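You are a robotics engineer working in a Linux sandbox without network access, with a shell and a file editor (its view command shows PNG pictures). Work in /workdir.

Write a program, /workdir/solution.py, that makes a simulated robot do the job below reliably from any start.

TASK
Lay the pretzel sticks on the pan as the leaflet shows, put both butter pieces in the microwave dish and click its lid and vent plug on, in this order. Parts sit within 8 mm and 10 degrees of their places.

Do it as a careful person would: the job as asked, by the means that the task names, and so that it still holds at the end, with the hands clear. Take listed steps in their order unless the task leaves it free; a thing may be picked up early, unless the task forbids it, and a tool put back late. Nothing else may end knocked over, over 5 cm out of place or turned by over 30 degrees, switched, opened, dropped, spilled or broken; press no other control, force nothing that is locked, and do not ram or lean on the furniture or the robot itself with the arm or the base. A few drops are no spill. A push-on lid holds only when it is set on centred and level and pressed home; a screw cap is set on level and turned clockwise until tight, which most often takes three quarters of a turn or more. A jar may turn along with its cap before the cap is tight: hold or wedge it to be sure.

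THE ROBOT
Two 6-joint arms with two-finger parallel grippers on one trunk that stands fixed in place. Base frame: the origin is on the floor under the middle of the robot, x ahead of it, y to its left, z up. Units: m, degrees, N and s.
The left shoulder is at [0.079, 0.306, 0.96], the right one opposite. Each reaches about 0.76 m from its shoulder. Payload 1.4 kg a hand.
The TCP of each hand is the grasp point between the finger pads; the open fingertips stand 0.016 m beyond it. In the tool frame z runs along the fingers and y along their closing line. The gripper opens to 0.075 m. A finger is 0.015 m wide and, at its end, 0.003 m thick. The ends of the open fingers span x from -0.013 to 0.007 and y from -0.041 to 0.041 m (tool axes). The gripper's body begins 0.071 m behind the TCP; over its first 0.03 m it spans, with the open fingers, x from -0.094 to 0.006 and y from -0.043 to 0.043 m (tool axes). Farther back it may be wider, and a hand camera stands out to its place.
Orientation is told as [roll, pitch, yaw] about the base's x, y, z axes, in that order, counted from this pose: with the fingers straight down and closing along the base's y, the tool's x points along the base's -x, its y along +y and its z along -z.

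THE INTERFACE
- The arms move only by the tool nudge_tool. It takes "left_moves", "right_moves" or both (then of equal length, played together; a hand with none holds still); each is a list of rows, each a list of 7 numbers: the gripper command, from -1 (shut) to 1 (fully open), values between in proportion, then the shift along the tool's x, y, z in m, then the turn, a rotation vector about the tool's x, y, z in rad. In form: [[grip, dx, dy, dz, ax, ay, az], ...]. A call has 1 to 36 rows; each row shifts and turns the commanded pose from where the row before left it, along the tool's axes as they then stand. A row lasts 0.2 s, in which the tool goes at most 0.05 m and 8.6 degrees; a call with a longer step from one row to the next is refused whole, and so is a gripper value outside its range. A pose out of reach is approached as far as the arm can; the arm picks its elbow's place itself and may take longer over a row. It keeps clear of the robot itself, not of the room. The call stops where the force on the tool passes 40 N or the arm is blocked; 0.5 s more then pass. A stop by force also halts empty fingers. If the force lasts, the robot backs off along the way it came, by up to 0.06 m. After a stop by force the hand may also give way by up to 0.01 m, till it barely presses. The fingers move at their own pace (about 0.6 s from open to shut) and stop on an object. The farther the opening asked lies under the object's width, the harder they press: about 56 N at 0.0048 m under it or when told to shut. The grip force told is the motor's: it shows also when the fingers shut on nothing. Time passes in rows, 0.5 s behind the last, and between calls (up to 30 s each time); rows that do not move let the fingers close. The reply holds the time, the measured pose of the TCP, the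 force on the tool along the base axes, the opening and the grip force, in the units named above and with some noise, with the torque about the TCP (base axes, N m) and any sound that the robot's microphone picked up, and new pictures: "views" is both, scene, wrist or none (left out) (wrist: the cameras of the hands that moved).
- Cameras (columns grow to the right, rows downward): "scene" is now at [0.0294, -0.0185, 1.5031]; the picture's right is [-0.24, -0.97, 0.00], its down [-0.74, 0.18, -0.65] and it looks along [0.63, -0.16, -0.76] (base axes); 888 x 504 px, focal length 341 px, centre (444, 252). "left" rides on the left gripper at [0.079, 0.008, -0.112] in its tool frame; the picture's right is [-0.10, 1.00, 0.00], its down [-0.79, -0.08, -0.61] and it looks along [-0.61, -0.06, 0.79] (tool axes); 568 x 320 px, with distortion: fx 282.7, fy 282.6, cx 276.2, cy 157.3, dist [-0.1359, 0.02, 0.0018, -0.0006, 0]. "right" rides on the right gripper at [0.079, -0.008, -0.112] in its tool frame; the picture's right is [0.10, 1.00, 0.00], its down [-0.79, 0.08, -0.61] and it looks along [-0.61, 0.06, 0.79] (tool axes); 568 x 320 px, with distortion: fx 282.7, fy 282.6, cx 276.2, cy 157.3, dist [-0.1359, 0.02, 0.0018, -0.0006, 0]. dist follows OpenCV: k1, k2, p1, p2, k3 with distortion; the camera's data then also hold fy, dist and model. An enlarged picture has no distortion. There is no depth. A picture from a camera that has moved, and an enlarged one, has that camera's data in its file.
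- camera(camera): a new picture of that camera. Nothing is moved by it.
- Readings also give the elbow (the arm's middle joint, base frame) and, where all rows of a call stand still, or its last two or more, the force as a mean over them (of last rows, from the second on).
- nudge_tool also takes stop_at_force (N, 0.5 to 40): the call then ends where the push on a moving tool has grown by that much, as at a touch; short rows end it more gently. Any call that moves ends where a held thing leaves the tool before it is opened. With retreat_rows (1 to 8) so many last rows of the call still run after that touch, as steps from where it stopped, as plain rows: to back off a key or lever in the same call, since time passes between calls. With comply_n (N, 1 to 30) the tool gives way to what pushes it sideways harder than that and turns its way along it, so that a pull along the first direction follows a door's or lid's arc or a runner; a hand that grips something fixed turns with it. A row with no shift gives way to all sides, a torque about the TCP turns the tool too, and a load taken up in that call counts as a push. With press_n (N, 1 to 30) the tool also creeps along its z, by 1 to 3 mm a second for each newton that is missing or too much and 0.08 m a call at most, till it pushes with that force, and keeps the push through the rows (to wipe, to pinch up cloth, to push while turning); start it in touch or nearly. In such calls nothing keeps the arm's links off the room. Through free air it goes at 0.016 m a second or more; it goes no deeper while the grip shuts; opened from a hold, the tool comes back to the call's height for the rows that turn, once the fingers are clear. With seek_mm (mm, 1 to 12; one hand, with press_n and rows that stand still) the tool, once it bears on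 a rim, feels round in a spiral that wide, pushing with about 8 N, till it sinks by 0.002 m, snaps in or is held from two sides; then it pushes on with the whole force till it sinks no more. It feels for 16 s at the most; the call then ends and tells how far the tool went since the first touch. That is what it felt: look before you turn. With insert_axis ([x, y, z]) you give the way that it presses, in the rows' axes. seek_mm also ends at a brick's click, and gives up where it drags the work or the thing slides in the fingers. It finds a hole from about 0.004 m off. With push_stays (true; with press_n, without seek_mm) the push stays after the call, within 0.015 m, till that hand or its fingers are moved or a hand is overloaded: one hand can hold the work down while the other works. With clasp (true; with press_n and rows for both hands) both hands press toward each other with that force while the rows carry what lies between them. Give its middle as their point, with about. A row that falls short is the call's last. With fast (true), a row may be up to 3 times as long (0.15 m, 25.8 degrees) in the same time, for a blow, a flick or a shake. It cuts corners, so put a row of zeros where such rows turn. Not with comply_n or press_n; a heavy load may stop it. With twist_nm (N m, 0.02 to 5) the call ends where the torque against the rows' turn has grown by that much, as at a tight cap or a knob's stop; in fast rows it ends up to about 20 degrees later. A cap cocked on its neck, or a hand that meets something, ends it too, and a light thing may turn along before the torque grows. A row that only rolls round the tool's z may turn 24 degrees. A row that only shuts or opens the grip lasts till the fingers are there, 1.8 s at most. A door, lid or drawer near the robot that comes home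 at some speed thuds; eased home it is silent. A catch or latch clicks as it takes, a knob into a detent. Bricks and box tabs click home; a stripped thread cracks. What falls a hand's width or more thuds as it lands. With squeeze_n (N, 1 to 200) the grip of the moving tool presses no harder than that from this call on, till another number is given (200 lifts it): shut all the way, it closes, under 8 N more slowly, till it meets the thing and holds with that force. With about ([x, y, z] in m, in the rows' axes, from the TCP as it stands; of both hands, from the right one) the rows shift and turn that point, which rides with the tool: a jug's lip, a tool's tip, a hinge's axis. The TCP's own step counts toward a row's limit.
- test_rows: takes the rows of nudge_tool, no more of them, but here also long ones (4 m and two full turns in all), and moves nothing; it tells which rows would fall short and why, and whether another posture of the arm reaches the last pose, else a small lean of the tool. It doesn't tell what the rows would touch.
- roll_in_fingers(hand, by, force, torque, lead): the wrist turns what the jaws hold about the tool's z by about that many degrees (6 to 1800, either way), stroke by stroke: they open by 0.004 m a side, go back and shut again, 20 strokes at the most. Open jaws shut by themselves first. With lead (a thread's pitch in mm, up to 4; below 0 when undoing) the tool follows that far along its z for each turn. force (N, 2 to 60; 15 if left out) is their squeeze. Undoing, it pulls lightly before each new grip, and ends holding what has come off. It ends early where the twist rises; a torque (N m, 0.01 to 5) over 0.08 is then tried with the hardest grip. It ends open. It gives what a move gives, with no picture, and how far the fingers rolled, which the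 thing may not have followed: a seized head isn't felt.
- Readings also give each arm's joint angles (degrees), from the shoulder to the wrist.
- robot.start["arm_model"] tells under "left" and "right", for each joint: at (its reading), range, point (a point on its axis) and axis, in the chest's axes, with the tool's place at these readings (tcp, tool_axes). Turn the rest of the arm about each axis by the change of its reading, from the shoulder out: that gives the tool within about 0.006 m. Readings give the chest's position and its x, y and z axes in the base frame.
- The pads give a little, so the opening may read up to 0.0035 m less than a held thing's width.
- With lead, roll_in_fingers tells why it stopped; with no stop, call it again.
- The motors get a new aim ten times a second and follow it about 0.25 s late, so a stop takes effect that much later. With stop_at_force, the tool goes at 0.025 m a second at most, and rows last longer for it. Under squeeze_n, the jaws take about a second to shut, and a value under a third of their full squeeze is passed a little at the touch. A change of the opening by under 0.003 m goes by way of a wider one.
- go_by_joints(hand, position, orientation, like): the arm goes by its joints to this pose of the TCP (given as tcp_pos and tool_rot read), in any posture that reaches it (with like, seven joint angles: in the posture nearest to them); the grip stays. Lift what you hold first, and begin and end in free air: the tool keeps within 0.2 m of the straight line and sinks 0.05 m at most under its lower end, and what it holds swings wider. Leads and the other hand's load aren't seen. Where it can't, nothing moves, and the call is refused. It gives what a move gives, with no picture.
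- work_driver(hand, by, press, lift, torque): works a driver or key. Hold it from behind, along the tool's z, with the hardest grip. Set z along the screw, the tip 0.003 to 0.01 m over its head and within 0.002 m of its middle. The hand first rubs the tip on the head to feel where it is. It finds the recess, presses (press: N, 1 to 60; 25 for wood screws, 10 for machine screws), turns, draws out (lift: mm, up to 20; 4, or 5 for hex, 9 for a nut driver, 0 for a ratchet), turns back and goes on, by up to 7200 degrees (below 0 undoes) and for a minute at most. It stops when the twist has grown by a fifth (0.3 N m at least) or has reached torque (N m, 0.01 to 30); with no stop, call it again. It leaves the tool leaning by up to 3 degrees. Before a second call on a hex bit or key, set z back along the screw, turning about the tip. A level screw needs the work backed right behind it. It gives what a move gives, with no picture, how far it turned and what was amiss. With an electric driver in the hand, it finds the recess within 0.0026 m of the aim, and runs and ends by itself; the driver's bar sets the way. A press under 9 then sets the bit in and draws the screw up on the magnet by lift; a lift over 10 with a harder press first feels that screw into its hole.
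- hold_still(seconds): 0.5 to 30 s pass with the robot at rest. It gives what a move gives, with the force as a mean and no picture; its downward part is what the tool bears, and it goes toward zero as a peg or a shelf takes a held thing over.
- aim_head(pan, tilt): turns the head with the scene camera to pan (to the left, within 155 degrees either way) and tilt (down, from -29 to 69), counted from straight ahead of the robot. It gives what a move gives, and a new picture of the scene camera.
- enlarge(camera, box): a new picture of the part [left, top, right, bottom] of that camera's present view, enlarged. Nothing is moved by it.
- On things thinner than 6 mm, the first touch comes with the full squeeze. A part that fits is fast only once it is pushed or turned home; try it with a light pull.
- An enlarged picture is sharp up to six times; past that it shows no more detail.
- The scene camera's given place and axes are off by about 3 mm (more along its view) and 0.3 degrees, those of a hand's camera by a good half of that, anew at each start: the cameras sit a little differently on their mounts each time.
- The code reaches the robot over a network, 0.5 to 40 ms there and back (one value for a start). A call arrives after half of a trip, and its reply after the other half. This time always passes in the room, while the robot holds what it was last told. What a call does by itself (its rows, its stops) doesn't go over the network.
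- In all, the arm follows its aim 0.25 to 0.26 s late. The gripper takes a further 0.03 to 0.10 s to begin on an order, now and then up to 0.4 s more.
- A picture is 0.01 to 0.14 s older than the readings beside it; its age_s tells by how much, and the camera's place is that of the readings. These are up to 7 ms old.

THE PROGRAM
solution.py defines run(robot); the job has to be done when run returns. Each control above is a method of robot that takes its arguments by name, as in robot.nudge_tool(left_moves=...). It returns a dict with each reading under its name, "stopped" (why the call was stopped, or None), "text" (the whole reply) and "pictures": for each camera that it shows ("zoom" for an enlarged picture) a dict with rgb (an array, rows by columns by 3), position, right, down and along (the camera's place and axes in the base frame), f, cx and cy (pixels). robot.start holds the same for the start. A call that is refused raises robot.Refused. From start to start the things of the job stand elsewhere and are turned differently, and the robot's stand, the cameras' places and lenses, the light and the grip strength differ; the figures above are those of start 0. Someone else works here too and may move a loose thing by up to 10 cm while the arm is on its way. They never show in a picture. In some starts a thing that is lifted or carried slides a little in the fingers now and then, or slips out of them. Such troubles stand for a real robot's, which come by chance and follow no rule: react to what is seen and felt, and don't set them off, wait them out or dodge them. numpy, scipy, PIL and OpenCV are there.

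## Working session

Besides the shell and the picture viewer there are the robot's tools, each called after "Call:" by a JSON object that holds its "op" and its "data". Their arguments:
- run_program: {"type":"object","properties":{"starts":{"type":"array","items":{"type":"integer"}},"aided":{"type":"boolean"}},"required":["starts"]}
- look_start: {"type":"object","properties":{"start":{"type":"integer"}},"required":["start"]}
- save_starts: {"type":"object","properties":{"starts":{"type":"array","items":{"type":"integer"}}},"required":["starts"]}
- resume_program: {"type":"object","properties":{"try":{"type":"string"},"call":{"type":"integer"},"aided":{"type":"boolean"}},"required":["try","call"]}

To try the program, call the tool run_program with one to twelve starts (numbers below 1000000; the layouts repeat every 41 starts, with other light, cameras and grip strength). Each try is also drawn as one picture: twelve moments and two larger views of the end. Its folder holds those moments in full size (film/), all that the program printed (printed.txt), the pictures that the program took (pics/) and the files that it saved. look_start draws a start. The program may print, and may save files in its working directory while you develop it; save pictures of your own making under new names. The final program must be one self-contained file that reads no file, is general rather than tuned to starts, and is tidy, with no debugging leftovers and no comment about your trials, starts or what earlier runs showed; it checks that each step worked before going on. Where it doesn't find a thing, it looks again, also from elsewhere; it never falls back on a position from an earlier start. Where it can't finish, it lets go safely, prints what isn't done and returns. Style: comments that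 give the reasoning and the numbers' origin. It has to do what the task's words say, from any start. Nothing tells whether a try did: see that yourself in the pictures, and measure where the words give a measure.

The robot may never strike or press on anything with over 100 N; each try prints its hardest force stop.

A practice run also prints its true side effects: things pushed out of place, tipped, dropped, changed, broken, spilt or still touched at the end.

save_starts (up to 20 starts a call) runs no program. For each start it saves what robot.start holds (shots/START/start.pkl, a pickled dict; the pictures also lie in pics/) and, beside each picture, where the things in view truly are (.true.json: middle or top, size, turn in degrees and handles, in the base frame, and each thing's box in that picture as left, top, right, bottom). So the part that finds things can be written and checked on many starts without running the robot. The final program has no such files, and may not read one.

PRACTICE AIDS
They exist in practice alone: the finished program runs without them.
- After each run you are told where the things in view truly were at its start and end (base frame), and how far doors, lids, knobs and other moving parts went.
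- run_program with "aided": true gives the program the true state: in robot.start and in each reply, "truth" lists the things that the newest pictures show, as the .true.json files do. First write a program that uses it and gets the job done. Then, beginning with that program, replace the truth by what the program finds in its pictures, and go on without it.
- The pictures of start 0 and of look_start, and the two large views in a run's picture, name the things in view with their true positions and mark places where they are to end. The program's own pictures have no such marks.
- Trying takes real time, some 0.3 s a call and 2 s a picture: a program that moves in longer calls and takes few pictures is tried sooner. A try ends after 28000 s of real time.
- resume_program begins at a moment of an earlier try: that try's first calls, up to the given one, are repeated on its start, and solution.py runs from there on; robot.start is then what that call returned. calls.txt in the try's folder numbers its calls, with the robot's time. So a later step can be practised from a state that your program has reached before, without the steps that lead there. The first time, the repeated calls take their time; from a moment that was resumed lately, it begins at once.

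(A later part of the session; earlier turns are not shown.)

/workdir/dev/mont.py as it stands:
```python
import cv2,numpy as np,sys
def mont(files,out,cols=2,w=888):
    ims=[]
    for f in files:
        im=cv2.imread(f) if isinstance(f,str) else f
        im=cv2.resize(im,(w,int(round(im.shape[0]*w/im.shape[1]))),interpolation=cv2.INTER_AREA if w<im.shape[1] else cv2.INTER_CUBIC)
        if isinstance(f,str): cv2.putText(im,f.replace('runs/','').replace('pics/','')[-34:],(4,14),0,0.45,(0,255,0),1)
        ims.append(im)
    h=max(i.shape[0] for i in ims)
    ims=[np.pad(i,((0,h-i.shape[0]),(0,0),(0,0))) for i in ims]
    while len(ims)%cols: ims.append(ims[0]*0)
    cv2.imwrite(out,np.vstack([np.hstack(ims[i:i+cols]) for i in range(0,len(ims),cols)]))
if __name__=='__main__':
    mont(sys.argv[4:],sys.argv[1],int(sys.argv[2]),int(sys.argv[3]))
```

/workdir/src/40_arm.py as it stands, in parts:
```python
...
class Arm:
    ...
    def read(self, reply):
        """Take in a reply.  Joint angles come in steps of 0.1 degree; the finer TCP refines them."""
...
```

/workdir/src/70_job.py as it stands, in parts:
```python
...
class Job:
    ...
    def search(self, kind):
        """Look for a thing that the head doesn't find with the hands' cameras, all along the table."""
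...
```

View /tmp/m.jpg

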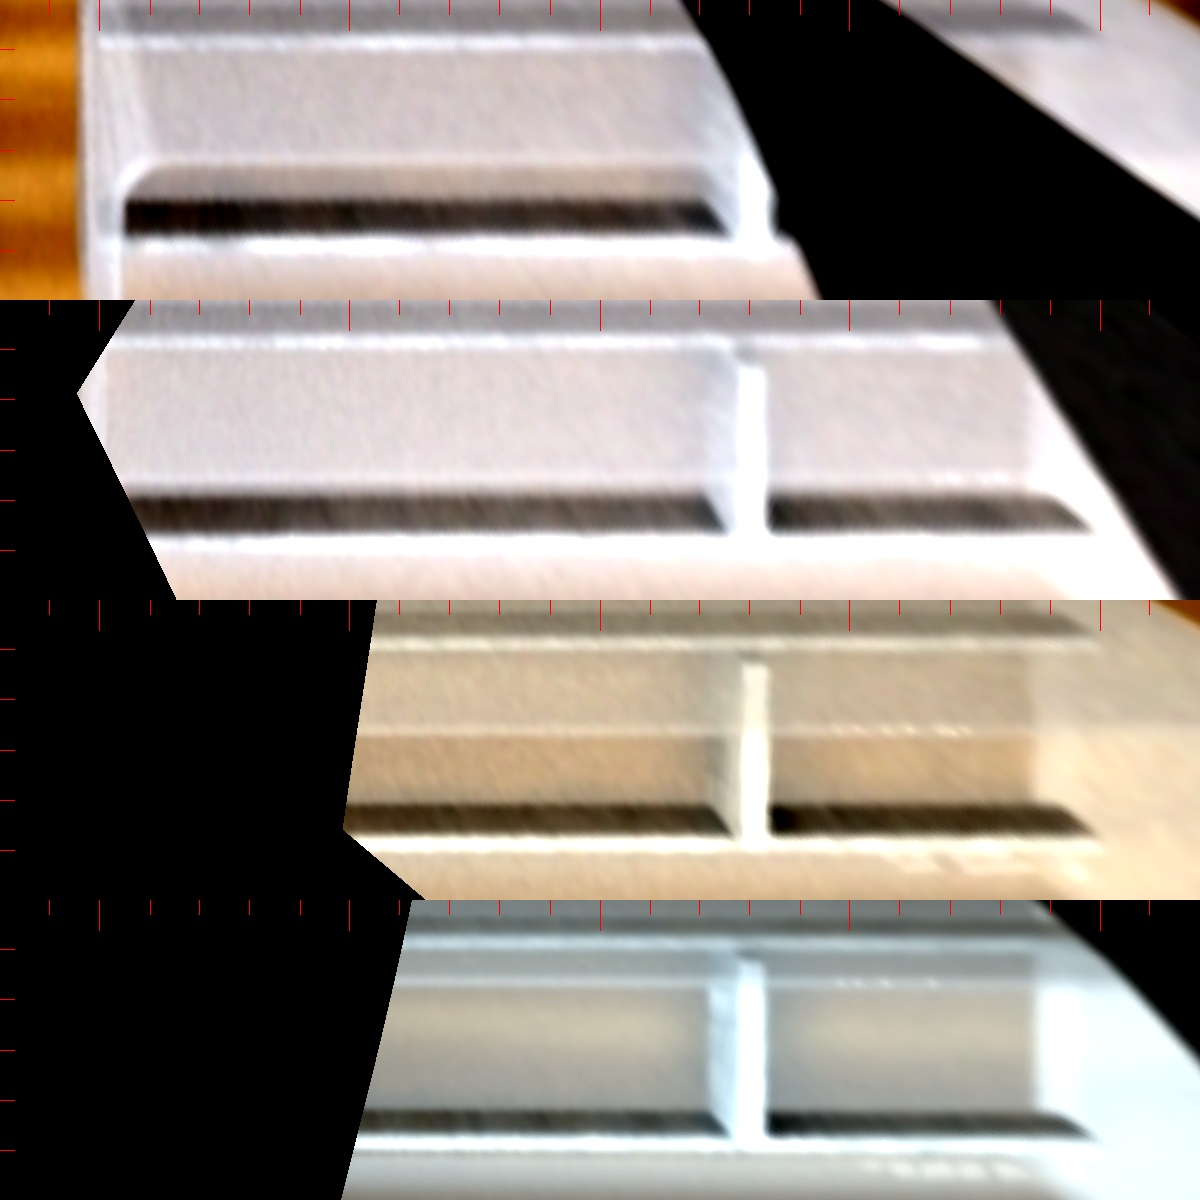

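```bash
cd /workdir && cat > dev/land.py <<'P'
import re,sys
for run in sys.argv[1:]:
    L=open(f'{run}/log.txt').read().split('\n'); out=[]; cur=None
    for i,l in enumerate(L):
        if l.startswith('LEAVE'): cur=l.split()[2][:2]+('-' if ' None ' in l else '')
        if cur and re.match(r' +grip \d+ \([^)]*\) \{\}',l):
            p=[x for x in L[i-3:i] if ' miss ' in x][-1]
            m=re.search(r'miss \[([^]]*)\] F \[([^]]*)\]',p); a=m[1].split(); f=m[2].split()
            left=[x for x in L[i:i+6] if 'left at' in x]
            out.append('%s z%s F%s L%s'%(cur,a[2],f[2],left[0].strip(' ]').split()[-1] if left else '?')); cur=None
    print(run[5:],'; '.join(out))
P
python3 dev/land.py runs/015_start{45,66,71,73,55} runs/013* 2>&1 | cut -c1-330; cat src/60_plan.py
```

```text
015_start45 sa z-0.9 F-0.7 L0.5; sa z-1.1 F0. L-0.5; sa z-0.9 F0.3 L-0.4; sa z1.1 F-1.9 L0.2; ry z-0.4 F-1.8 L-0.1; ry z0.6 F1.2 L-1.; sa z-0.2 F1.3 L0.6; ry z1. F1. L-0.5; wh z5.7 F8.8 L4.; ha z5.3 F8.2 L2.7; li z0.3 F-0.5 L3.1
015_start66 sa z0.6 F1.5 L-0.2; sa z-0.8 F0.5 L-0.3; sa z-1.1 F-0.5 L-0.4; sa z0.3 F0.3 L-0.2; ry z-0.1 F0.8 L0.1; ry z0.3 F0. L-0.5; ry z-0. F2. L0.1; wh z1.6 F3.3 L-0.1; ha z2.9 F6.2 L0.5; li z0.6 F-0.6 L0.8
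015_start71 sa- z-0. F1. L0.; sa z-1.1 F-1.7 L-0.2; sa- z0.9 F0.7 L0.1; sa z-1. F-4.4 L-0.5; sa z5.2 F-1.2 L-0.1; sa z-0.5 F0.7 L1.2; ry- z0.2 F0.7 L-0.4; ry z-1.1 F-2. L-0.7; ry z2.5 F0.5 L-0.6; ry z2.8 F-0.3 L0.7; wh z3.5 F-0.7 L1.5; ha- z-1.3 F-2.4 L-1.9; ha z5.7 F5.1 L0.4
015_start73 sa z-1.8 F1.6 L0.4; sa z1. F-1.9 L1.1; sa z-1.3 F0.7 L-0.2; sa z0.1 F0.7 L0.5; ry z1.7 F-0.1 L1.8; ry z0. F0.6 L-0.5
015_start55 sa z1.4 F1. L0.; sa z0.1 F-1.6 L0.4; sa z0.4 F0.3 L0.1; sa z1.1 F1.2 L-0.; ry z0.3 F1. L-0.2; ry z-0.5 F0.2 L0.4
013_start44 
013_start45 
013_start55 
013_start66 
013_start71 
013_start73 
# ---------------------------------------------------------------------------------------------
# Planning: which arm, which grip, which way
# ---------------------------------------------------------------------------------------------

class Berth(collections.namedtuple("Berth", "cost turn grasp lift opening")):
    """How the hand meets a part's place: turned by one of the part's symmetries and a lean, at
    `grasp` in the part's frame, raised by `lift`, with the fingers opened to `opening`."""

    def at(self, place):
        return raised(place @ self.turn @ self.grasp, self.lift)


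# A part's way to `spot`, a pose on the thing `anchor` (None: in the base frame).
Plan = collections.namedtuple("Plan", "cost part arm grasp anchor spot")
# A push with both fingertips, which start at `grasp` in the part's frame and go by `shift`.
Shove = collections.namedtuple("Shove", "cost part arm grasp opening shift")
RISKY = 18      # above this cost, as for a far reach with a grip off the middle, other ways are weighed


# The robot's platform and the posts under its arms, as far as test_rows keeps a hand from them.
BODY = [Box.between((-0.2, -0.5, 0), (0.174, 0.5, 0.86))] + [
    Box.between((0, y - 0.065, 0), (0.135, y + 0.065, 1.03)) for y in (-0.3, 0.3)]


def finger_outline(levels):
    """(z, x of the slanted edge, thickness) of a finger at these z."""
    return np.c_[levels, *(np.interp(levels, FINGER[::-1, 0], FINGER[::-1, k]) for k in (1, 2))]


@functools.lru_cache(maxsize=None)
def hand_balls(gap_mm, side):
    """Balls (x, y, z, radius) that cover the gripper and its camera, in the tool frame."""
    half = gap_mm * MM / 2
    levels = np.array([16, 13, 10, 6, 2, -3, -8, -13, -18, -24, -30, -38, -46, -54]) * MM
    balls = [(x, s * (half + y), z, 0) for z, slant, thickness in finger_outline(levels) for s in (-1, 1)
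             for y in ((thickness, 0) if z > 0 else (thickness,)) for x in np.linspace(slant, FINGER_BACK + MM, 4)]
    body = Box.between((-0.088, -0.045, -0.068), (0.003, 0.045, -0.13))
    balls += [(*point, 0.01) for point in body.grid(0.031)]
    return np.array(balls + [(x, 0.008 * side, -0.115, 0.017) for x in (0.03, 0.055, 0.079)])


def part_balls(part):
    """Balls that cover a part, in its own frame."""
    return np.array([(*point, solid.radius) for solid in part.solids for point in solid.grid(0.012)])


def moved_balls(pose, balls):
    return np.c_[apply(pose, balls[:, :3]), balls[:, 3]]


def pad_reach(pitch, depth):
    """For a pitched hand: how far the TCP is over the lowest corner, and how far ahead of it the
    points of a pad are that lie within `depth` of that corner's height."""
    pad = [(x, 0, z) for z, slant, _ in finger_outline(np.arange(16, -20, -1) * MM) for x in np.arange(FINGER_BACK, slant, -MM)]
    ahead, _, heights = apply(tool_pose((0, 0, 0), pitch), pad).T
    return -heights.min(), ahead[heights < heights.min() + depth]


def pitch_cost(pitch):
    return ((pitch - 15 * DEG) / (20 * DEG)) ** 2       # at 15 degrees the hand's weight takes up the wrist's play


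@functools.lru_cache(maxsize=None)
def grasps(kind):
    """The ways to grip a kind of part, best first: (cost, tool pose in its frame)."""
    (low, high), options = kind.grip_zone, []
    for pitch, offset, aspect in itertools.product(kind.pitches, kind.offsets, kind.aspects):
        rise, ahead = pad_reach(pitch, high - low)
        grasp = frame(rotation=turn(aspect)) @ tool_pose((offset - ahead.mean(), 0, low + rise), pitch)
        # Gripped off its middle, a part may swing; the lid had better tip about its long axis than its short one.
        swing = abs(math.cos(aspect[2])) if kind is Lid else np.interp(abs(offset), (0, 0.015, 0.03, 0.045), (0, 4, 7, 12))
        options.append((pitch_cost(pitch) + swing, grasp))
    return sorted(options, key=lambda option: option[0])


def backed(pose, distance):
    """The pose from which the fingers come down along their own plane."""
    way = unit(UP - pose[2, 1] * pose[:3, 1])
    return frame(pose[:3, 3] + distance * way, pose[:3, :3])


def cheapest(options):
    return min((option for option in options if option), key=lambda option: option[0], default=None)


class Planner:
    """Plans for one part among all other things as they now lie.  Costs are rough measures of risk.

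    With `steady`, the hand is already down among the things and must not swing round any more.
    """

    def __init__(self, world, part=None, steady=False):
        self.world, self.part, self.steady, self.known = world, part, steady, {}
        boxes = world.fixed + [box for thing in world.things if thing is not part for box in thing.boxes()]
        self.poses, self.halves, self.radii = (np.float32([getattr(box, field) for box in boxes])
                                               for field in ("pose", "half", "radius"))

    def gaps(self, balls):
        """The least distance of each obstacle from these balls."""
        balls = np.float32(balls)
        beyond = np.abs((balls[:, :3] - self.poses[:, None, :3, 3]) @ self.poses[:, :3, :3]) - self.halves[:, None]
        x, y, z = np.moveaxis(beyond, -1, 0)
        distance = np.sqrt(np.maximum(x, 0) ** 2 + np.maximum(y, 0) ** 2 + np.maximum(z, 0) ** 2)
        return (distance + np.minimum(np.maximum(np.maximum(x, y), z), 0) - balls[:, 3]).min(1) - self.radii

    def hand_gaps(self, arm, pose, gap, load=None):
        """The same for an arm at this pose, and for what it holds; None if it can't get there."""
        joints = arm.solve(pose)
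        if joints is None:
            return None
        balls = hand_balls(round(gap / MM), arm.side)
        (_, _, elbow, upper, lower, _), _, reading = arm.chain(joints, arm.seat)
        if reading[0, 3] < 0.35 and any(np.any(box.distance(apply(reading, balls[:, :3])) < balls[:, 3]) for box in BODY):
            return None
        if load:
            balls = np.vstack([balls, moved_balls(load.pose, part_balls(load))])
        wrist = [(*point, 0.06) for point in (lower, upper, 0.7 * upper + 0.3 * elbow)]
        return self.gaps(np.vstack([moved_balls(pose, balls), wrist]))

    def clearance(self, arm, pose):
        """The least distance of the arm and its load from anything; minus infinity if it can't get there."""
        gaps = self.hand_gaps(arm, pose, max(arm.gap, arm.opening), arm.held)
        return -math.inf if gaps is None else float(gaps.min())

    def strain(self, arm, pose):
        """The cost of working at this pose: near the end of the arm's reach, or where it went wrong before."""
        spare = arm.spare_reach(pose)
        spare = spare and min(spare, arm.spare_reach(raised(pose, 0.04)))
        if spare < 0.0008:
            return math.inf
        return 4 * math.exp(-spare / 0.008) + sum(4 * math.exp(-norm(twist_to(pose, mishap) / spread(15, 12)) ** 2)
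                                                  for mishap in self.world.mishaps)

    def turns(self, arm, place, grasp):
        """The symmetries and leans in which the arm reaches the part at that place: (cost, turn)."""
        options, leans = [], self.part.leans
        lean_cost = {lean: 0.8 * (number - len(leans) // 2) ** 2 for number, lean in enumerate(leans)}
        for spin, lean in itertools.product(np.arange(0, 2 * math.pi - 0.01, self.part.period), leans):
            turned = frame(rotation=turn((0, 0, spin)) @ turn((lean, 0, 0)))
            pose = place @ turned @ grasp
            swing = norm(twist_to(pose, arm.pose)[3:]) if self.steady else 0
            if pose[2, 2] < -0.4 and swing < 25 * DEG:
                options.append((lean_cost[lean] + swing / (5 * DEG) + self.strain(arm, pose), turned))
        return sorted(options, key=lambda option: option[0])

    def berth(self, arm, place, grasp, taking):
        """The best way to take the part from that place or to let go of it there, or None."""
        key = (arm, place.tobytes(), grasp.tobytes(), taking)
            # A wide opening forgives a wrong estimate; a lift makes the grip shallower or the fall deeper.
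            rooms = ((0.018, 0), (0.012, 0.5), (0.007, 1.8)) if taking else ((0.005, 0),)
            lifts = np.arange(0, 0.78 * np.ptp(self.part.grip_zone) if taking else 0.011, 0.0015)
            self.known[key], limit = None, math.inf
            for (cost, turned), lift, (room, price) in itertools.product(self.turns(arm, place, grasp), lifts, rooms):
                cost += price + ((lift / 0.0022) ** 2 if taking else lift / 0.001)
                berth = Berth(cost, turned, grasp, lift, self.part.width + room)
                gaps = self.hand_gaps(arm, berth.at(place), berth.opening) if cost < limit else None
                if gaps is not None and gaps.min() > 0:
                    cost += (5 if taking else 1) * np.exp(-gaps / 0.002).sum()
                    if cost < limit:
                        self.known[key], limit = berth._replace(cost=cost), cost

    def landing(self, place, rigid):
        """The best berth for the held part.  Unless it must go on `rigid`, the ground may pivot it between the pads."""
        part, best = self.part, None
        for angle in [0] if rigid else sorted(part.swings, key=abs):
            grasp = inv(part.swung(angle))
            cost = pitch_cost(tool_angles(grasp)[0]) + 0.4 * math.sqrt(abs(angle) / DEG)
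            berth = (not best or cost < best.cost) and self.berth(part.holder, place, grasp, False)
            best = cheapest([best, berth and berth._replace(cost=berth.cost + cost)])
        return best

    def direct(self, arms, start, anchor, spot, limit=math.inf):
        """The best plan that takes the part from `start` to the spot in one grip, or None."""
        goal, best = spot if anchor is None else anchor.place @ spot, None
        for (cost, grasp), arm in itertools.product(grasps(type(self.part)), arms):
            for place, taking in ((start, True), (goal, False)):
                berth = self.berth(arm, place, grasp, taking) if cost < limit else None
                cost += berth.cost if berth else math.inf
            if cost < limit:
                best, limit = Plan(cost, self.part, arm, grasp, anchor, spot), cost
        return best

    def ease(self, arms, place, taking, limit=math.inf):
        """The least cost of taking the part from that place or leaving it there, or `limit` if that is less."""
        for (cost, grasp), arm in itertools.product(grasps(type(self.part)), arms):
            berth = cost < limit and self.berth(arm, place, grasp, taking)
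            limit = min(limit, cost + berth.cost) if berth else limit
        return limit

    def free_spots(self, near):
        """Poses on the table or the dough board with room round the part, those nearest `near` first."""
        kind, balls, spots = type(self.part), part_balls(self.part), []
        boards = [box for board in self.world.all(DoughBoard) for box in board.boxes()]
        table = self.world.fixed[0]
        for x, y, yaw in itertools.product(np.arange(0.035, 0.3, 0.015), np.arange(-0.95, -0.05, 0.025), np.arange(4) * 45 * DEG):
            spot = flat(*(self.world.corner + (x, y)), TABLE, yaw)
            ends = apply(spot, [(-kind.face[0], 0, 0), (kind.face[0], 0, 0)])
            ground = ground_under(ends, boards)
            if np.ptp(ground) == 0 and np.all(table.distance(ends + (-0.01, 0.01, 0)) < MM):
                spot = raised(spot, ground[0] - TABLE + kind.foot)
                around = self.gaps(moved_balls(spot, balls))[self.poses[:, 2, 3] + self.halves[:, 2] + self.radii > ground[0] + MM]
                if around.min() > 0.012:
                    spots.append((near(spot[:3, 3]) - min(around.min(), 0.03), spot))
        spots = [spot for _, spot in sorted(spots, key=lambda entry: entry[0])]
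        if kind is Plug and tilt_of(self.part.place) > 45 * DEG:    # on the table, the hand can't pitch enough to stand it up
            return [raised(spot, -0.004) @ frame(rotation=turn((0, tilt * DEG, 0))) for spot in spots for tilt in (-100, 100)]
        return spots

    def relay(self, arms, anchor, spot):
        """The first leg of a way in two grips, by a free spot where the other arm or grip takes over."""
        givers = [arm for arm in arms if self.ease([arm], self.part.place, True) < math.inf]
        takers = [arm for arm in arms if self.ease([arm], anchor.place @ spot, False) < math.inf]
        if not givers or not takers:
            return None

        def stretch(point):
            return max(0.42, *(min(norm(point[:2] - arm.seat[:2, 3]) for arm in some) for some in (givers, takers))
                       ) + 0.05 * norm(point - self.part.centre)

        best, tried = None, []
        for stop in self.free_spots(stretch):
            if any(norm(twist_to(stop, other)) < 0.04 for other in tried):
                continue
            tried.append(stop)
            limit = best.cost if best else math.inf
            first = self.direct(givers, self.part.place, None, stop, limit)
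            second = first and self.direct(takers, stop, anchor, spot, limit - first.cost)
            if second:
                best = first._replace(cost=first.cost + second.cost)
            if len(tried) >= (10 if best else 40):
                break
        return best

    def aside(self, arms, away_from):
        """A plan that only puts the part on a free spot, near by but not near that point; or None."""
        part = self.part
        for stop in self.free_spots(lambda point: norm(point - part.centre) - 2 * min(norm(point - away_from), 0.25)):
            if not part.holder:
                plan = self.direct(arms, part.place, None, stop, RISKY)
            else:
                berth = self.landing(stop, False)
                plan = berth and berth.cost < RISKY and Plan(berth.cost, part, part.holder, berth.grasp, None, stop)
            if plan:
                return plan
        return None

    def pushes(self, arms, heading, distance):
        """The ways to push the part by that distance along its x (heading 0, 2) or y (1, 3)."""
        part, (ahead, across) = self.part, np.roll(self.part.face[:2], heading)
        level = flat(*part.centre, yaw_of(part.place) + heading * math.pi / 2)
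        shift, opening = distance * level[:3, 0], 0.7 * across
        for arm, pitch, way in itertools.product(arms, np.arange(-20, 41, 10) * DEG, (1, -1)):
            for lift in np.arange(0.004, 2 * part.foot - 0.005, 0.003):
                rise, reach = pad_reach(pitch, 2 * part.foot - lift)
                start = level @ tool_pose((-ahead - 0.005 - (way * reach).max(), 0, rise + lift - part.foot), pitch, math.pi * (way < 0))
                poses = [frame(share * shift) @ start for share in np.linspace(0, 1, 2 + int(distance / 0.02))]
                cost = pitch_cost(pitch) + (lift / 0.007) ** 2 + self.strain(arm, start) + self.strain(arm, poses[-1])
                if cost == math.inf:
                    break
                gaps = [self.hand_gaps(arm, pose, opening) for pose in poses]
                if all(gap is not None for gap in gaps) and np.min(gaps) > 0.0005:
                    cost += 5 * np.exp(-np.min(gaps, 0) / 0.002).sum()
                    yield Shove(cost, part, arm, inv(part.place) @ start, opening, shift * (1 + 0.005 / distance))

    def shove(self, arms):
        """A push that makes a hemmed-in part so much easier to take that it is worth while, or None."""
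        part, table = self.part, self.world.fixed[0]
        supports = supports_among([thing for thing in self.world.things if thing is not part], self.world)
        balls = part_balls(part)
        touching = np.minimum(self.gaps(moved_balls(part.place, balls)), 0)
        best, limit = None, self.ease(arms, part.place, True)
        for heading in range(4):
            for distance in np.arange(0.015, 0.13, 0.015):
                x, y, _ = apply(flat(*part.centre, yaw_of(part.place) + heading * math.pi / 2), (distance, 0, 0))
                result = frame((x, y, part.centre[2]), part.place[:3, :3])
                if table.distance((x - 0.03, y + 0.04, TABLE)) > MM or np.any(self.gaps(moved_balls(result, balls)) < touching - 0.003):
                    break
                if not isinstance(part, Plug):
                    result = resting(type(part), x, y, yaw_of(result), supports)
                cost = 3 + 20 * distance
                worth = min(limit - cost - 1, 0.7 * RISKY)
                ease = self.ease(arms, result, True, worth)
                push, cost = ease < worth and cheapest(self.pushes(arms, heading, distance)), cost + ease
                if push and cost + push.cost < limit:
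                    limit = cost + push.cost
                    best = push._replace(cost=limit)
        return best

    def viewpoint(self, arm, goal, least=0.0):
        """A pose clear of everything, over the goal and drawn back so that the camera sees all of the part."""
        back, least = unit(goal[:3, 0] * (1, 1, 0)), max(0.045, least)
        inward = unit((arm.seat[:3, 3] - goal[:3, 3]) * (1, 1, 0))
        shifts = [share * back for share in ((0, 0.015) if arm.held else (0.04, 0.02, 0))] + [0.04 * inward]
        poses = [frame(height * UP + shift) @ goal for height in least + np.arange(3) * 0.015 for shift in shifts]
        pose = max(poses, key=lambda pose: min(self.clearance(arm, pose), 0.014))
        if self.clearance(arm, pose) < 0:
            raise Setback(f"the {arm.name} arm can't get over its goal")
        return pose

    def way(self, arm, goal):
        """Corner poses of a way to the goal: up, across and down, no higher than the obstacles ask.

        Across, it goes straight, or bends to keep within a range of distances from the shoulder.
        """
        def within(pose, near, far):
            offset = (pose[:3, 3] - arm.seat[:3, 3]) * (1, 1, 0)
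            return frame(unit(offset) * np.clip(norm(offset), near, far) - offset) @ pose

        start, best, limit = arm.pose, None, math.inf
        # A part is carried so high that it would clear the sticks on the board even if it swung.
        floor = 0.04 + arm.held.foot + arm.held.hang if arm.held else 0
        for height, (near, far), slant in itertools.product(np.unique(np.maximum((0, 0.075, 0.1, 0.14, 0.2), floor)),
                                                            ((0, 1), (0.28, 1), (0.28, 0.52), (0.28, 0.42)), (0, 0.7)):
            rises = [max(0, TABLE + height - pose[2, 3]) for pose in (start, goal)]
            first, last = (within(raised(pose, rise), 0, norm(pose[:2, 3] - arm.seat[:2, 3]) - slant * rise)
                           for pose, rise in zip((start, goal), rises))
            corners = [start, first, *(within(between(first, last, share), near, far) for share in (0.2, 0.5, 0.8)), last, goal]
            cost = 3 * slant + 10 * sum(norm(b[:3, 3] - a[:3, 3]) for a, b in zip(corners, corners[1:]))
            for pose in arm.route(corners, 0.02):
                if cost < limit:
                    cost += 5 * math.exp(-max(self.clearance(arm, pose), -0.015) / 0.006)
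            if cost < limit:
                best, limit = corners, cost
        return best
```

```bash
cd /workdir && ls runs/015_start71/s*.jpg | tail -1; grep -m1 SURVEY runs/015_start71/log.txt | cut -c1-420; grep CAL runs/015_start71/log.txt | cut -c1-250; grep -E 'TAKE|SETBACK|SHOVE|SURVEY [0-9]+ [0-9]+ [a-z]' runs/015_start69/log.txt | cut -c1-150 | head -30; cat dev/t3.py; python3 dev/mont.py /tmp/m.jpg 1 1500 $(ls runs/015_start71/s*.jpg | tail -1) $(ls runs/015_start69/s*.jpg | head -1)
```

```text
runs/015_start71/s416.jpg
SURVEY 5 15 pan (0.636 -0.019 0.725 y91 t0) s0.68; dough board (0.568 0.324 0.725 y91 t0) s0.45; dish (0.589 -0.313 0.725 y-91 t0) s0.44; butter board (0.490 -0.312 0.725 y88 t0) s0.24; lid (0.699 -0.314 0.735 y95 t0) s0.67; whole butter stick (0.435 -0.360 0.741 y85 t0) s0.63; half butter stick (0.512 -0.285 0.747 y67 t2) s0.45; salted stick (0.568 0.469 0.751 y1 t0) s0.29; salted stick (0.572 0.325 0.751 y1 t0) s0.
CAL left off [-0.   0.3 -0.1 -0.8 -1.1  2.9] play [-1.5 -0.3 -0.  -0.5 -0.6  0.2] sag [ 0.   0.1  0.1  0.1 -0.   0. ] base [-2.4  1.2  2.3  0.3 -0.2  0. ] mount [-1.5  1.5  3.4  0.  -0.  -0.1] cast [3.  4.8] head [-2.4 -0.8  2.6  0.1 -0.1 -0. ]
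CAL right off [ 0.   0.  -0.6 -3.   1.8 -0. ] play [-0.9 -0.2 -0.1 -0.3 -0.5 -0.2] sag [0.  0.1 0.  0.1 0.1 0. ] base [-16.9  -0.6   3.8  -0.7   0.   -0.1] mount [-0.   0.1  2.9  0.1 -0.2 -0. ] cast [0.6 4.2] head [-1.8 -1.3  2.   0.1 -0.1  0. ]
SURVEY 5 15 pan (0.514 0.033 0.725 y91 t0) s0.67; dough board (0.509 0.398 0.725 y90 t0) s0.37; dish (0.490 -0.258 0.725 y-90 t0) s0.44; butter board 
TAKE 31 salted stick (0.382 0.152 0.736 y84 t0) right cost 8.5 grasp (-0.005 0.000 0.010 p25 y0 r0) to pan (-0.123 0.000 0.015 y90 t0) t=133
TAKE 56 salted stick (0.442 0.551 0.751 y12 t0) left cost 8.2 grasp (-0.005 0.000 0.010 p25 y0 r0) to pan (-0.041 0.000 0.015 y90 t0) t=213
TAKE 79 salted stick (0.377 0.365 0.737 y72 t0) left cost 7.7 grasp (-0.005 0.000 0.010 p15 y0 r0) to pan (0.041 0.000 0.015 y90 t0) t=284
SETBACK the left arm stopped in row 2 (left hand): the held thing left the tool; the commanded pose is now the measured one
SETBACK the left arm stopped in row 3 (left hand): the held thing left the tool; the commanded pose is now the measured one
TAKE 91 salted stick (0.520 0.235 0.750 y-1 t0) left cost 7.8 grasp (-0.005 0.000 0.010 p15 y0 r0) to pan (0.041 0.000 0.015 y90 t0) t=327
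SETBACK the fingers missed the salted stick
SURVEY 105 15 salted stick (0.524 0.538 0.750 y-2 t0) s0.07
TAKE 105 salted stick (0.524 0.538 0.750 y-2 t0) left cost 7.9 grasp (-0.005 0.000 0.010 p20 y0 r0) to pan (0.041 0.000 0.015 y90 t0) t=369
SETBACK from near, the grip planned for the salted stick looks poor
TAKE 110 salted stick (0.377 0.364 0.737 y72 t0) left cost 9.2 grasp (-0.006 0.000 0.009 p35 y0 r0) to pan (0.041 0.000 0.015 y90 t0) t=399
SETBACK the salted stick is not where it was expected
SURVEY 115 15 salted stick (0.427 0.323 0.750 y91 t1) s0.06
TAKE 115 salted stick (0.427 0.323 0.750 y91 t1) left cost 7.6 grasp (-0.005 0.000 0.010 p15 y0 r0) to pan (0.041 0.000 0.015 y90 t0) t=438
SETBACK the salted stick is not where it was expected
SURVEY 120 15 salted stick (0.616 0.506 0.737 y87 t3) s0.06
TAKE 120 salted stick (0.535 0.553 0.731 y-0 t0) left cost 36.6 grasp (-0.005 0.000 0.010 p25 y0 r0) to pan (0.041 0.000 0.015 y90 t0) t=491
SETBACK the salted stick is not where it was expected
SURVEY 142 15 salted stick (0.521 0.538 0.750 y0 t0) s0.07
TAKE 142 salted stick (0.521 0.538 0.750 y0 t0) left cost 8.8 grasp (-0.005 0.000 0.010 p15 y0 r0) to pan (0.041 0.000 0.015 y90 t0) t=576
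SETBACK from near, the grip planned for the salted stick looks poor
TAKE 147 salted stick (0.531 0.552 0.737 y0 t0) left cost 21.7 grasp (-0.006 0.000 0.009 p30 y0 r0) to None (0.366 0.228 0.736 y90 t0) t=633
SETBACK the salted stick is not where it was expected
SURVEY 171 15 salted stick (0.521 0.537 0.750 y0 t0) s0.06
TAKE 171 salted stick (0.521 0.537 0.750 y0 t0) left cost 8.8 grasp (-0.005 0.000 0.010 p15 y0 r0) to pan (0.041 0.000 0.015 y90 t0) t=730
SETBACK from near, the grip planned for the salted stick looks poor
SHOVE 176 salted stick (0.531 0.552 0.736 y-0 t0) left cost 13.5 (0.531 0.571 0.757 p30 y90 r-0) by [ -0. -20.   0.]
SETBACK the fingers didn't get down beside the salted stick
TAKE 189 salted stick (0.529 0.551 0.735 y0 t1) left cost 24.8 grasp (-0.006 0.000 0.009 p30 y0 r0) to None (0.366 0.228 0.736 y90 t0) t=911
exec(open('/workdir/dev/lib.py').read())
def ts(p): return '(%.3f %.3f p%.0f y%.0f r%.0f)' % (*p[:2, 3], *tool_angles(p) / DEG)
def setup(s):
    st=pickle.load(open(f'shots/{s}/start.pkl','rb')); job=Job(FakeRobot([st])); w=job.world
    T=true_things(s)
    rest=[t for t in T if t['name']=='plug rest']
    if not rest: return None
    w.corner=np.array(rest[0]['centre'][:2])+(-.058,.643); w.fixed=furniture(w.corner)
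    for t in sorted([t for t in T if t['name'] in KINDS],key=lambda t:issubclass(KINDS[t['name']],Part)):
        k=KINDS[t['name']]; c=t['centre']
        sup=[b for o in w.things if not isinstance(o,Part) for b in o.boxes()]+[w.fixed[1]]
        pose=resting(k,c[0],c[1],t['yaw']*DEG,sup) if issubclass(k,Part) else flat(c[0],c[1],TABLE,t['yaw']*DEG)
        if k is Plug and t['tilt']>20: pose=flat(c[0],c[1],TABLE+.0125,t['yaw']*DEG)@frame(rotation=turn((0,t['tilt']*DEG,0)))
        w.things.append(k(pose))
    return job
if __name__=='__main__':
  for s in map(int,sys.argv[1:]):
    job=setup(s); t0=time.time(); out=[]
    try:
      if not job: raise Setback('norest')
      for _ in range(24):
        step=job.next_step()
        if not step: break
        nm=step.kind.__name__[0]; p=step.parts and job.plan(step)
        if not p:
            out.append(nm+':NONE%s'%[x.centre[:2].round(2) for x in step.parts])
            if not step.parts: job.world.things.append(step.kind(np.eye(4))); step.parts.append(job.world.things[-1])
            p=Plan(0,step.parts[0],job.arms[0],None,step.anchor,step.spot)
        elif type(p).__name__=='Shove':
            out.append('%s%s%.0f>shove%s'%(nm,p.arm.name[0],p.cost,(p.shift[:2]*1e3).round())); p.part.pose=frame(p.shift-.005*unit(p.shift))@p.part.pose; continue
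        else: out.append('%s%s%.0f%s%s'%(nm,p.arm.name[0],p.cost,'*'*round(abs(apply(p.grasp,PAD)[0])/.015),'' if p.anchor else '>'))
        p.part.pose=p.anchor.place@p.spot if p.anchor else p.spot
        if clicks_on(p.part,p.anchor): job.world.fasten(p.part)
    except Setback as e: out.append(str(e))
    print(s,*out,'%.0fs'%(time.time()-t0),flush=True)
```

View /tmp/m.jpg

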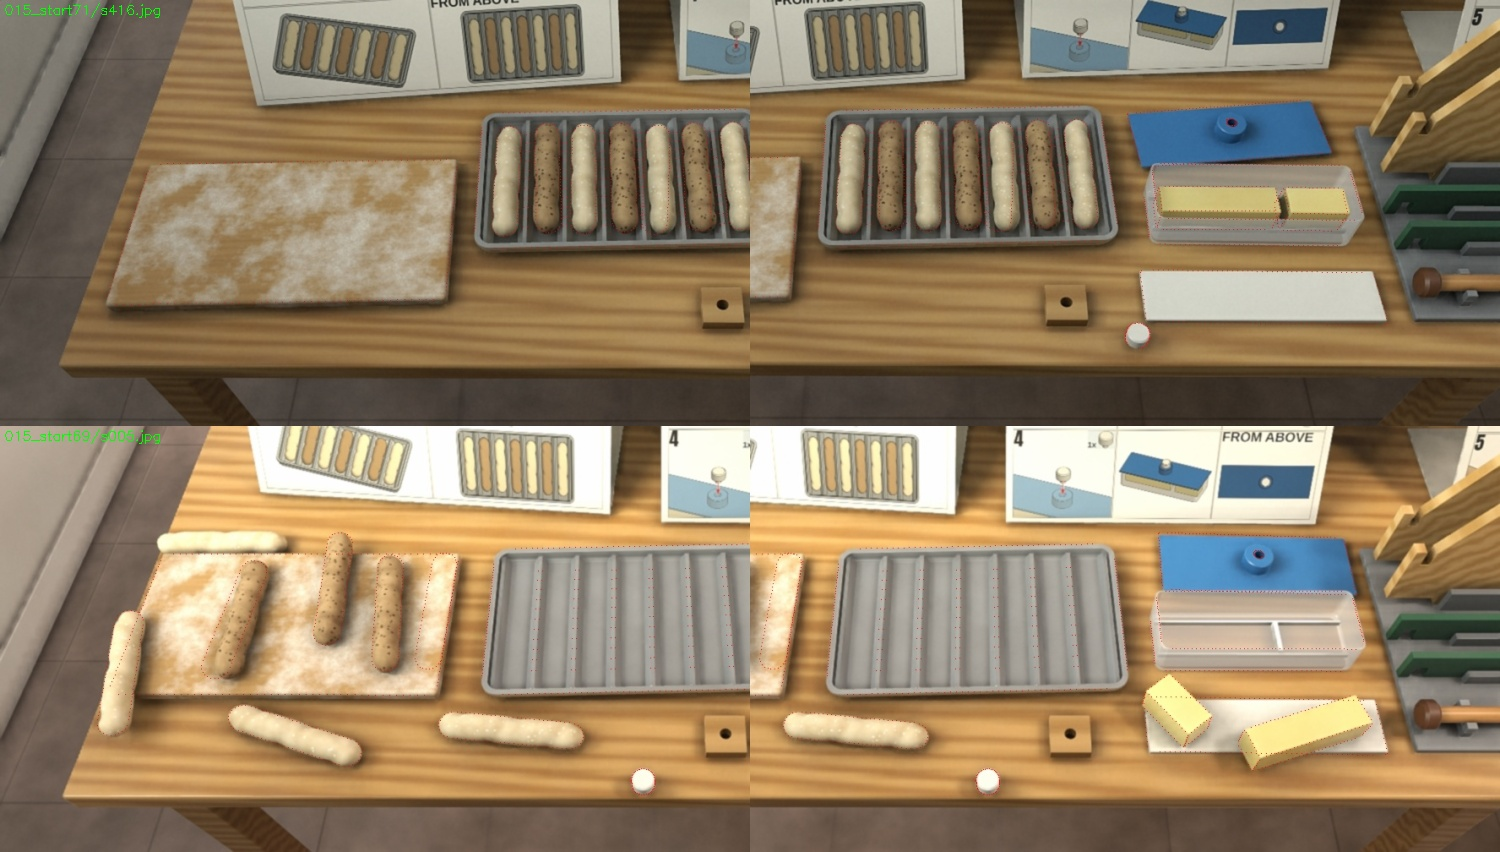

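```bash
cd /workdir && cat dev/t2.py dev/base0.py dev/summ.py dev/x_survey.py; ls runs | sed 's/_start.*//' | uniq -c | tr '\n' ' '; sed -n '1,/^class World/p' src/30_estimate.py; grep -n -A8 '^def tones\|^def likeness' src/*.py | head -0
```

```text
exec(open('/workdir/dev/lib.py').read())
out=[]
for s in map(int,sys.argv[1:]):
    log=pickle.load(open(f'runs/009_start{s}/survey.pkl','rb'))
    w=World(); h=Head(FakeRobot(log),w); h.aim(0,58)
    T=true_things(s)
    rest=np.array([t['centre'] for t in T if t['name']=='plug rest'][0][:2])
    t0=time.time()
    c=find_corner(h.wide); ch=Chart(h,c)
    found=[]; line=''
    for kind in (Pan,DoughBoard,Dish,ButterBoard,Lid,WholeButter,HalfButter,SaltedStick,RyeStick,Plug):
        new=ch.find(kind,found); found+=new
        line+='\n  %-11s'%kind.__name__
        for t in new:
            tr=min([x for x in T if KINDS.get(x['name']) is kind],key=lambda x:norm(x['centre']-t.centre))
            d=(t.centre-tr['centre'])*1e3
            if kind is Pan: d0=d*(1,1,0)
            d-=d0+(0,0,{Pan:-9,DoughBoard:-7,ButterBoard:-3,Dish:-23,Lid:-2.5,Plug:5}.get(kind,0))
            line+=' %.2f(%.2f %.2f)[%.0f %.0f %.0f|%.0f t%.0f/%d]'%(*t.score,*d,(yaw_of(t.pose)/DEG-tr['yaw']+90)%180-90,tilt_of(t.pose)/DEG,tr['tilt'])
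        line+=' next %.2f(%.2f %.2f)'%ch.rest
    print(s,'corner',(c-rest-[-.058,.643])*1e3-d0[:2],'cast',h.cast,len(ch.leaflets),'%.1fs'%(time.time()-t0),line)
    out+=[draw(v,found) for v in ch.views]
mont(out,'/tmp/m.png',2,888)
import numpy as np, cv2, json, pickle
from scipy.spatial.transform import Rotation as Rot
def load(f):
    p=json.load(open(f.replace('.png','.json')))
    p={k:(np.array(v) if isinstance(v,list) else v) for k,v in p.items()}
    p['rgb']=cv2.imread(f)[:,:,::-1].copy(); return p
def proj(p,X):
    d=np.array(X)-p['position']; z=d@p['along']
    return np.stack([p['cx']+p['f']*(d@p['right'])/z,p['cy']+p['f']*(d@p['down'])/z],-1)
def back(p,u,z):
    u=np.array(u,float)
    d=p['along']+(u[...,:1]-p['cx'])/p['f']*p['right']+(u[...,1:]-p['cy'])/p['f']*p['down']
    return p['position']+d*((z-p['position'][2])/d[...,2:])
def ortho(p,c,yaw,z,L,W,res):
    a=np.radians(yaw); ex=np.array([np.cos(a),np.sin(a),0]); ey=np.array([-np.sin(a),np.cos(a),0])
    xs=np.arange(-L/2,L/2+1e-9,res); ys=np.arange(W/2,-W/2-1e-9,-res)
    X=np.array([c[0],c[1],z])+xs[None,:,None]*ex+ys[:,None,None]*ey
    u=proj(p,X).astype(np.float32)
    im=cv2.remap(p['rgb'],u[...,0],u[...,1],cv2.INTER_CUBIC)[:,:,::-1].copy()
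    return im,xs,ys
import json,pickle,glob,collections,numpy as np
def things(s):
    d={}
    for c in ['scene','left','right']:
        for t in json.load(open(f'shots/{s}/pics/000_{c}.true.json'))['things']:
            d[(t['name'],tuple(t['centre']))]=t
    return list(d.values())
if __name__=='__main__':
  names=collections.Counter()
  for s in range(40):
    T=things(s)
    for t in T: names[(t['name'],tuple(t['size']),tuple(k for k in t))]+=1
  for k,v in sorted(names.items()): print(k[:2],v, len(k[2]))
  for s in range(40):
    T=things(s)
    def f(n):
        return ' '.join('%.3f,%.3f,%.3f/%d%s'%(*t['centre'],t['yaw'],'t%d'%t['tilt'] if t['tilt'] else '') for t in T if t['name']==n)
    print(s,'pan',f('fluted pan'),'board',f('dough board'),'dish',f('microwave dish'),'lid',f('microwave dish lid'),'plug',f('vent plug'),'rest',f('plug rest'))
import pickle
def run(robot):
    world=World(); head=Head(robot,world)
    arms=[Arm(robot,world,n) for n in ('left','right')]
    T={t['name']:t for t in robot.start['truth']}
    c=np.array(T['fluted pan']['centre'])
    rest=np.round((c[:2]-[.148,.105]-[.277,-.16])/.05)*.05+[.277,-.16]
    for a in arms:
        a.move(a.park,0.045); print(a.name,np.round(twist_to(a.park,a.pose)/spread(1,1),1))
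    log=[robot.start,robot.aim_head(pan=0,tilt=58)]
    wide=View(log[1]['pictures']['scene'],head)
    front,left=rest+[-.058,.643]
    for y0,y1 in ((.04,-.66),(-.34,-1.04)):
        px=wide.project([(front+x,left+y,TABLE) for x in (-.04,.47) for y in (y0,y1)])
        px=np.clip(px,0,[887,503])
        log.append(robot.enlarge(camera='scene',box=[int(v) for v in (*px.min(0),*px.max(0)+1)]))
    pickle.dump(log,open('survey.pkl','wb'))
      1 002       2 004       1 005       1 006       4 007       1 008      10 009       2 010       7 011       5 012       6 013       8 014       7 015 # ---------------------------------------------------------------------------------------------
# Pictures, edge fitting and the filter
# ---------------------------------------------------------------------------------------------

def tones(rgb):
    """(log G, log R/G, log G/B).  Shade changes only the first, a colour cast shifts the others."""
    logs = np.log(np.asarray(rgb, np.float32) + 8)      # the 8 keeps grain in dark pixels small
    return np.stack([logs[..., 1], logs[..., 0] - logs[..., 1], logs[..., 1] - logs[..., 2]], -1)


def likeness(chroma, colour, tint):
    return np.exp(-0.5 * (((chroma - np.float32(colour)) / np.float32(tint)) ** 2).sum(-1))


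def given_pose(picture):
    axes = np.c_[picture["right"], picture["down"], picture["along"]]
    return frame(picture["position"], Rotation.from_matrix(axes).as_matrix())


class View:
    """A picture and the camera (the head or an arm, unmoved since) that took it."""

    def __init__(self, picture, camera):
        self.camera, self.given = camera, given_pose(picture)
        self.rgb = cv2.GaussianBlur(np.asarray(picture["rgb"], np.float32), (0, 0), 0.7)
        self.focal = np.array([picture["f"], picture.get("fy", picture["f"])])
        self.middle = np.array([picture["cx"], picture["cy"]]) - 0.5    # arrays count pixel centres
        self.distortion = picture.get("dist", np.zeros(5))
        self.refresh()
        self.free = np.ones(self.rgb.shape[:2], np.float32)
        for corners in camera.blinds():
            hull = cv2.convexHull(self.project(corners).round().astype(np.int32))
            cv2.fillConvexPoly(self.free, hull, 0)
        margin = 1 + 2 * int(self.focal[0] * 0.012)                     # 1.5 mm at the fingertips
        self.free = cv2.erode(self.free, np.ones((margin, margin)))

    def refresh(self):
        self.pose = self.camera.eye(self.given)
        self.eye = self.pose[:3, 3]

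    def project(self, points):
        local = (np.asarray(points) - self.eye) @ self.pose[:3, :3]
        x, y = np.moveaxis(np.clip(local[..., :2] / np.maximum(local[..., 2:], MM), -2, 2), -1, 0)
        k1, k2, p1, p2, k3 = self.distortion
        r2 = x * x + y * y
        gain = 1 + r2 * (k1 + r2 * (k2 + r2 * k3))
        return np.stack([x * gain + 2 * p1 * x * y + p2 * (r2 + 2 * x * x),
                         y * gain + 2 * p2 * x * y + p1 * (r2 + 2 * y * y)], -1) * self.focal + self.middle

    @staticmethod
    def sample(image, pixels):
        """Values at a two-dimensional array of pixels; NaN outside the picture."""
        pixels = pixels.astype(np.float32)
        return cv2.remap(image, pixels[..., 0], pixels[..., 1], cv2.INTER_LINEAR,
                         borderMode=cv2.BORDER_CONSTANT, borderValue=(math.nan,) * 4)

    def slide(self, points, height):
        """The points at that height which show in the same pixels."""
        return self.eye + (points - self.eye) * (height - self.eye[2]) / (points[..., 2:] - self.eye[2])


def match_edges(view, thing, looks, pixels, normals, window):
    """Search across each model edge for the real one: (offset in pixels, weight, was it in view)."""
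    reach = math.ceil(2.5 * window.max()) + 4
    offsets = np.arange(-reach, reach + 0.1, 0.5)
    line = pixels[:, None] + offsets[None, :, None] * normals[:, None]
    along = (normals[:, ::-1] * (1, -1))[:, None]
    profile = sum(view.sample(view.rgb, line + k * along) for k in (-1.5, 0, 1.5)) / 3
    free = np.isfinite(profile[..., 0])
    if not isinstance(thing, Fingers):
        free &= view.sample(view.free, line) > 0.5
    profile = np.nan_to_num(profile)

    def at(values, shift):
        return values[:, 6 + shift:values.shape[1] - 6 + shift]

    # Steps count relative to the local brightness.  Shadows make steps in brightness alone, so
    # steps in colour count double.
    level = (profile[..., 1] * free).sum(1, keepdims=True) / (free.sum(1, keepdims=True) + 1) + 15
    step = (at(profile, -2) - at(profile, 2)) / level[..., None]
    drop = step.mean(2)
    change = np.sqrt(drop ** 2 + 4 * ((step - drop[..., None]) ** 2).sum(2))
    grey = profile.mean(2)
    ridge = (2 * at(grey, 0) - at(grey, -4) - at(grey, 4)) / level
    looks = looks[:, None]
    strength = np.maximum(np.select([looks == BRIGHT, looks == DARK, looks == LINE], [drop, -drop, ridge], change), 0)
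    chroma = tones(profile)[..., 1:] - view.camera.cast
    own = likeness(chroma, thing.colour, thing.tint)
    glaring = 0.6 * likeness(chroma, np.multiply(thing.colour, 0.55), thing.tint) * (profile[..., 1] > 160)
    trust = np.where(looks == OUTLINE, np.sqrt(at(np.maximum(own, glaring), -5)) * (1 - 0.7 * at(own, 5)), 1)
    trust = trust * at(free, -5) * at(free, 5) * strength ** 2 / (strength ** 2 + np.where(looks == OUTLINE, 0.08, 0.04) ** 2)

    before, here, after = strength[:, :-2], strength[:, 1:-1], strength[:, 2:]
    peak = (here >= before) & (here > after)
    exact = offsets[7:-7] + np.clip(0.25 * (before - after) / np.minimum(before - 2 * here + after, -1e-9), -0.5, 0.5)
    score = peak * trust[:, 1:-1] * np.exp(-0.5 * (exact / window[:, None]) ** 2)
    best = np.arange(len(pixels)), score.argmax(1)
    centre = len(offsets) // 2
    return exact[best], score[best], free[:, centre - 5] & free[:, centre + 5]


class Fit:
    """A thing's edge model fitted to a view, starting at `start` with the covariance `prior`.

    twist: from the start to the fitted pose; information: what the edges alone tell of it;
    seen: how many edge points were in view; quality: their mean weight, 0 to 1;
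    merit: grows with the length of outline matched in the picture, to compare different starts.
    """

    def __init__(self, view, thing, start, prior, screens=()):
        values, vectors = np.linalg.eigh(prior)
        root = vectors * np.sqrt(np.maximum(values, 0))
        self.twist, self.information, self.pull = np.zeros(6), np.zeros((6, 6)), np.zeros(6)
        self.pose, self.seen, self.quality, self.merit, self.surprise = start, 0, 0.0, 0.0, 0.0
        scale = view.focal[0] / norm(start[:3, 3] - view.eye)
        finest = max(1.0, 1.6 * thing.roughness[0] * MM * scale)
        widest, rounds_left = 22.0, 3
        while rounds_left:
            edges = thing.edges(apply(inv(self.pose), view.eye))
            points = apply(self.pose, edges[:, :3])
            shown = np.ones(len(edges), bool)
            for screen in screens:
                shown &= ~screen.hides(points, view.eye)
            if shown.sum() < 8:
                self.seen, self.quality, self.merit = 0, 0.0, 0.0
                return
            edges, points, rotation = edges[shown], points[shown], self.pose[:3, :3]
            pixels = view.project(points)
            flow = np.stack([view.project(points + 1e-5 * axis) - pixels for axis in np.eye(3)], 2) / 1e-5
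            along, outward = (np.einsum("nij,nj->ni", flow, edges[:, k:k + 3] @ rotation.T) for k in (3, 6))
            normals = unit(along)[:, ::-1] * (1, -1)
            normals *= np.where((normals * outward).sum(1) < 0, -1, 1)[:, None]
            push = np.einsum("ni,nij->nj", normals, flow)
            slope = np.hstack([push, np.cross(points - self.pose[:3, 3], push)])
            # The search begins as wide as the pose is uncertain and narrows round by round.
            window = np.minimum(np.maximum(1.3 * norm(slope @ root, axis=1), 2 * finest), widest)
            offset, weight, in_view = match_edges(view, thing, edges[:, 9], pixels, normals, window)
            self.seen = int(in_view.sum())
            self.quality = weight[in_view].sum() / max(self.seen, 1)
            self.merit = ((weight - 0.1) * norm(along, axis=1) / norm(edges[:, 3:6], axis=1))[in_view].sum() * MM
            if window.max() > 4 * finest and isinstance(thing, Pan):
                weight = weight * (edges[:, 9] == OUTLINE)      # one ridge looks like the next
            weighted = slope * (weight / window ** 2)[:, None]
            if thing.softness:      # what a change of its width can explain tells nothing of its pose
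                swell = push @ rotation[:, 1] * edges[:, 1] * thing.softness
                share = swell * weight / window ** 2
                weighted -= np.outer(share, share @ slope) / (1 + share @ swell)
            self.information = slope.T @ weighted
            self.pull = weighted.T @ (offset + slope @ self.twist)
            whitened = np.linalg.solve(root.T @ self.information @ root + np.eye(6), root.T @ self.pull)
            self.twist, self.surprise = root @ whitened, norm(whitened)
            self.pose = twisted(start, self.twist)
            rounds_left -= widest <= finest
            widest = max(finest, 0.7 * window.max())

    def evidence(self, prior):
        """Log likelihood of the fit under that covariance, but for a constant."""
        blend = np.eye(6) + self.information @ prior
        return 0.5 * (self.pull @ prior @ np.linalg.solve(blend, self.pull) - np.linalg.slogdet(blend)[1])


NUDGED = spread((3, 3, 0), (0, 0, 2))       # on the table
SLID = spread((5, 0, 4), (0, 6, 0))         # between the pads, in the tool frame


class World:
```

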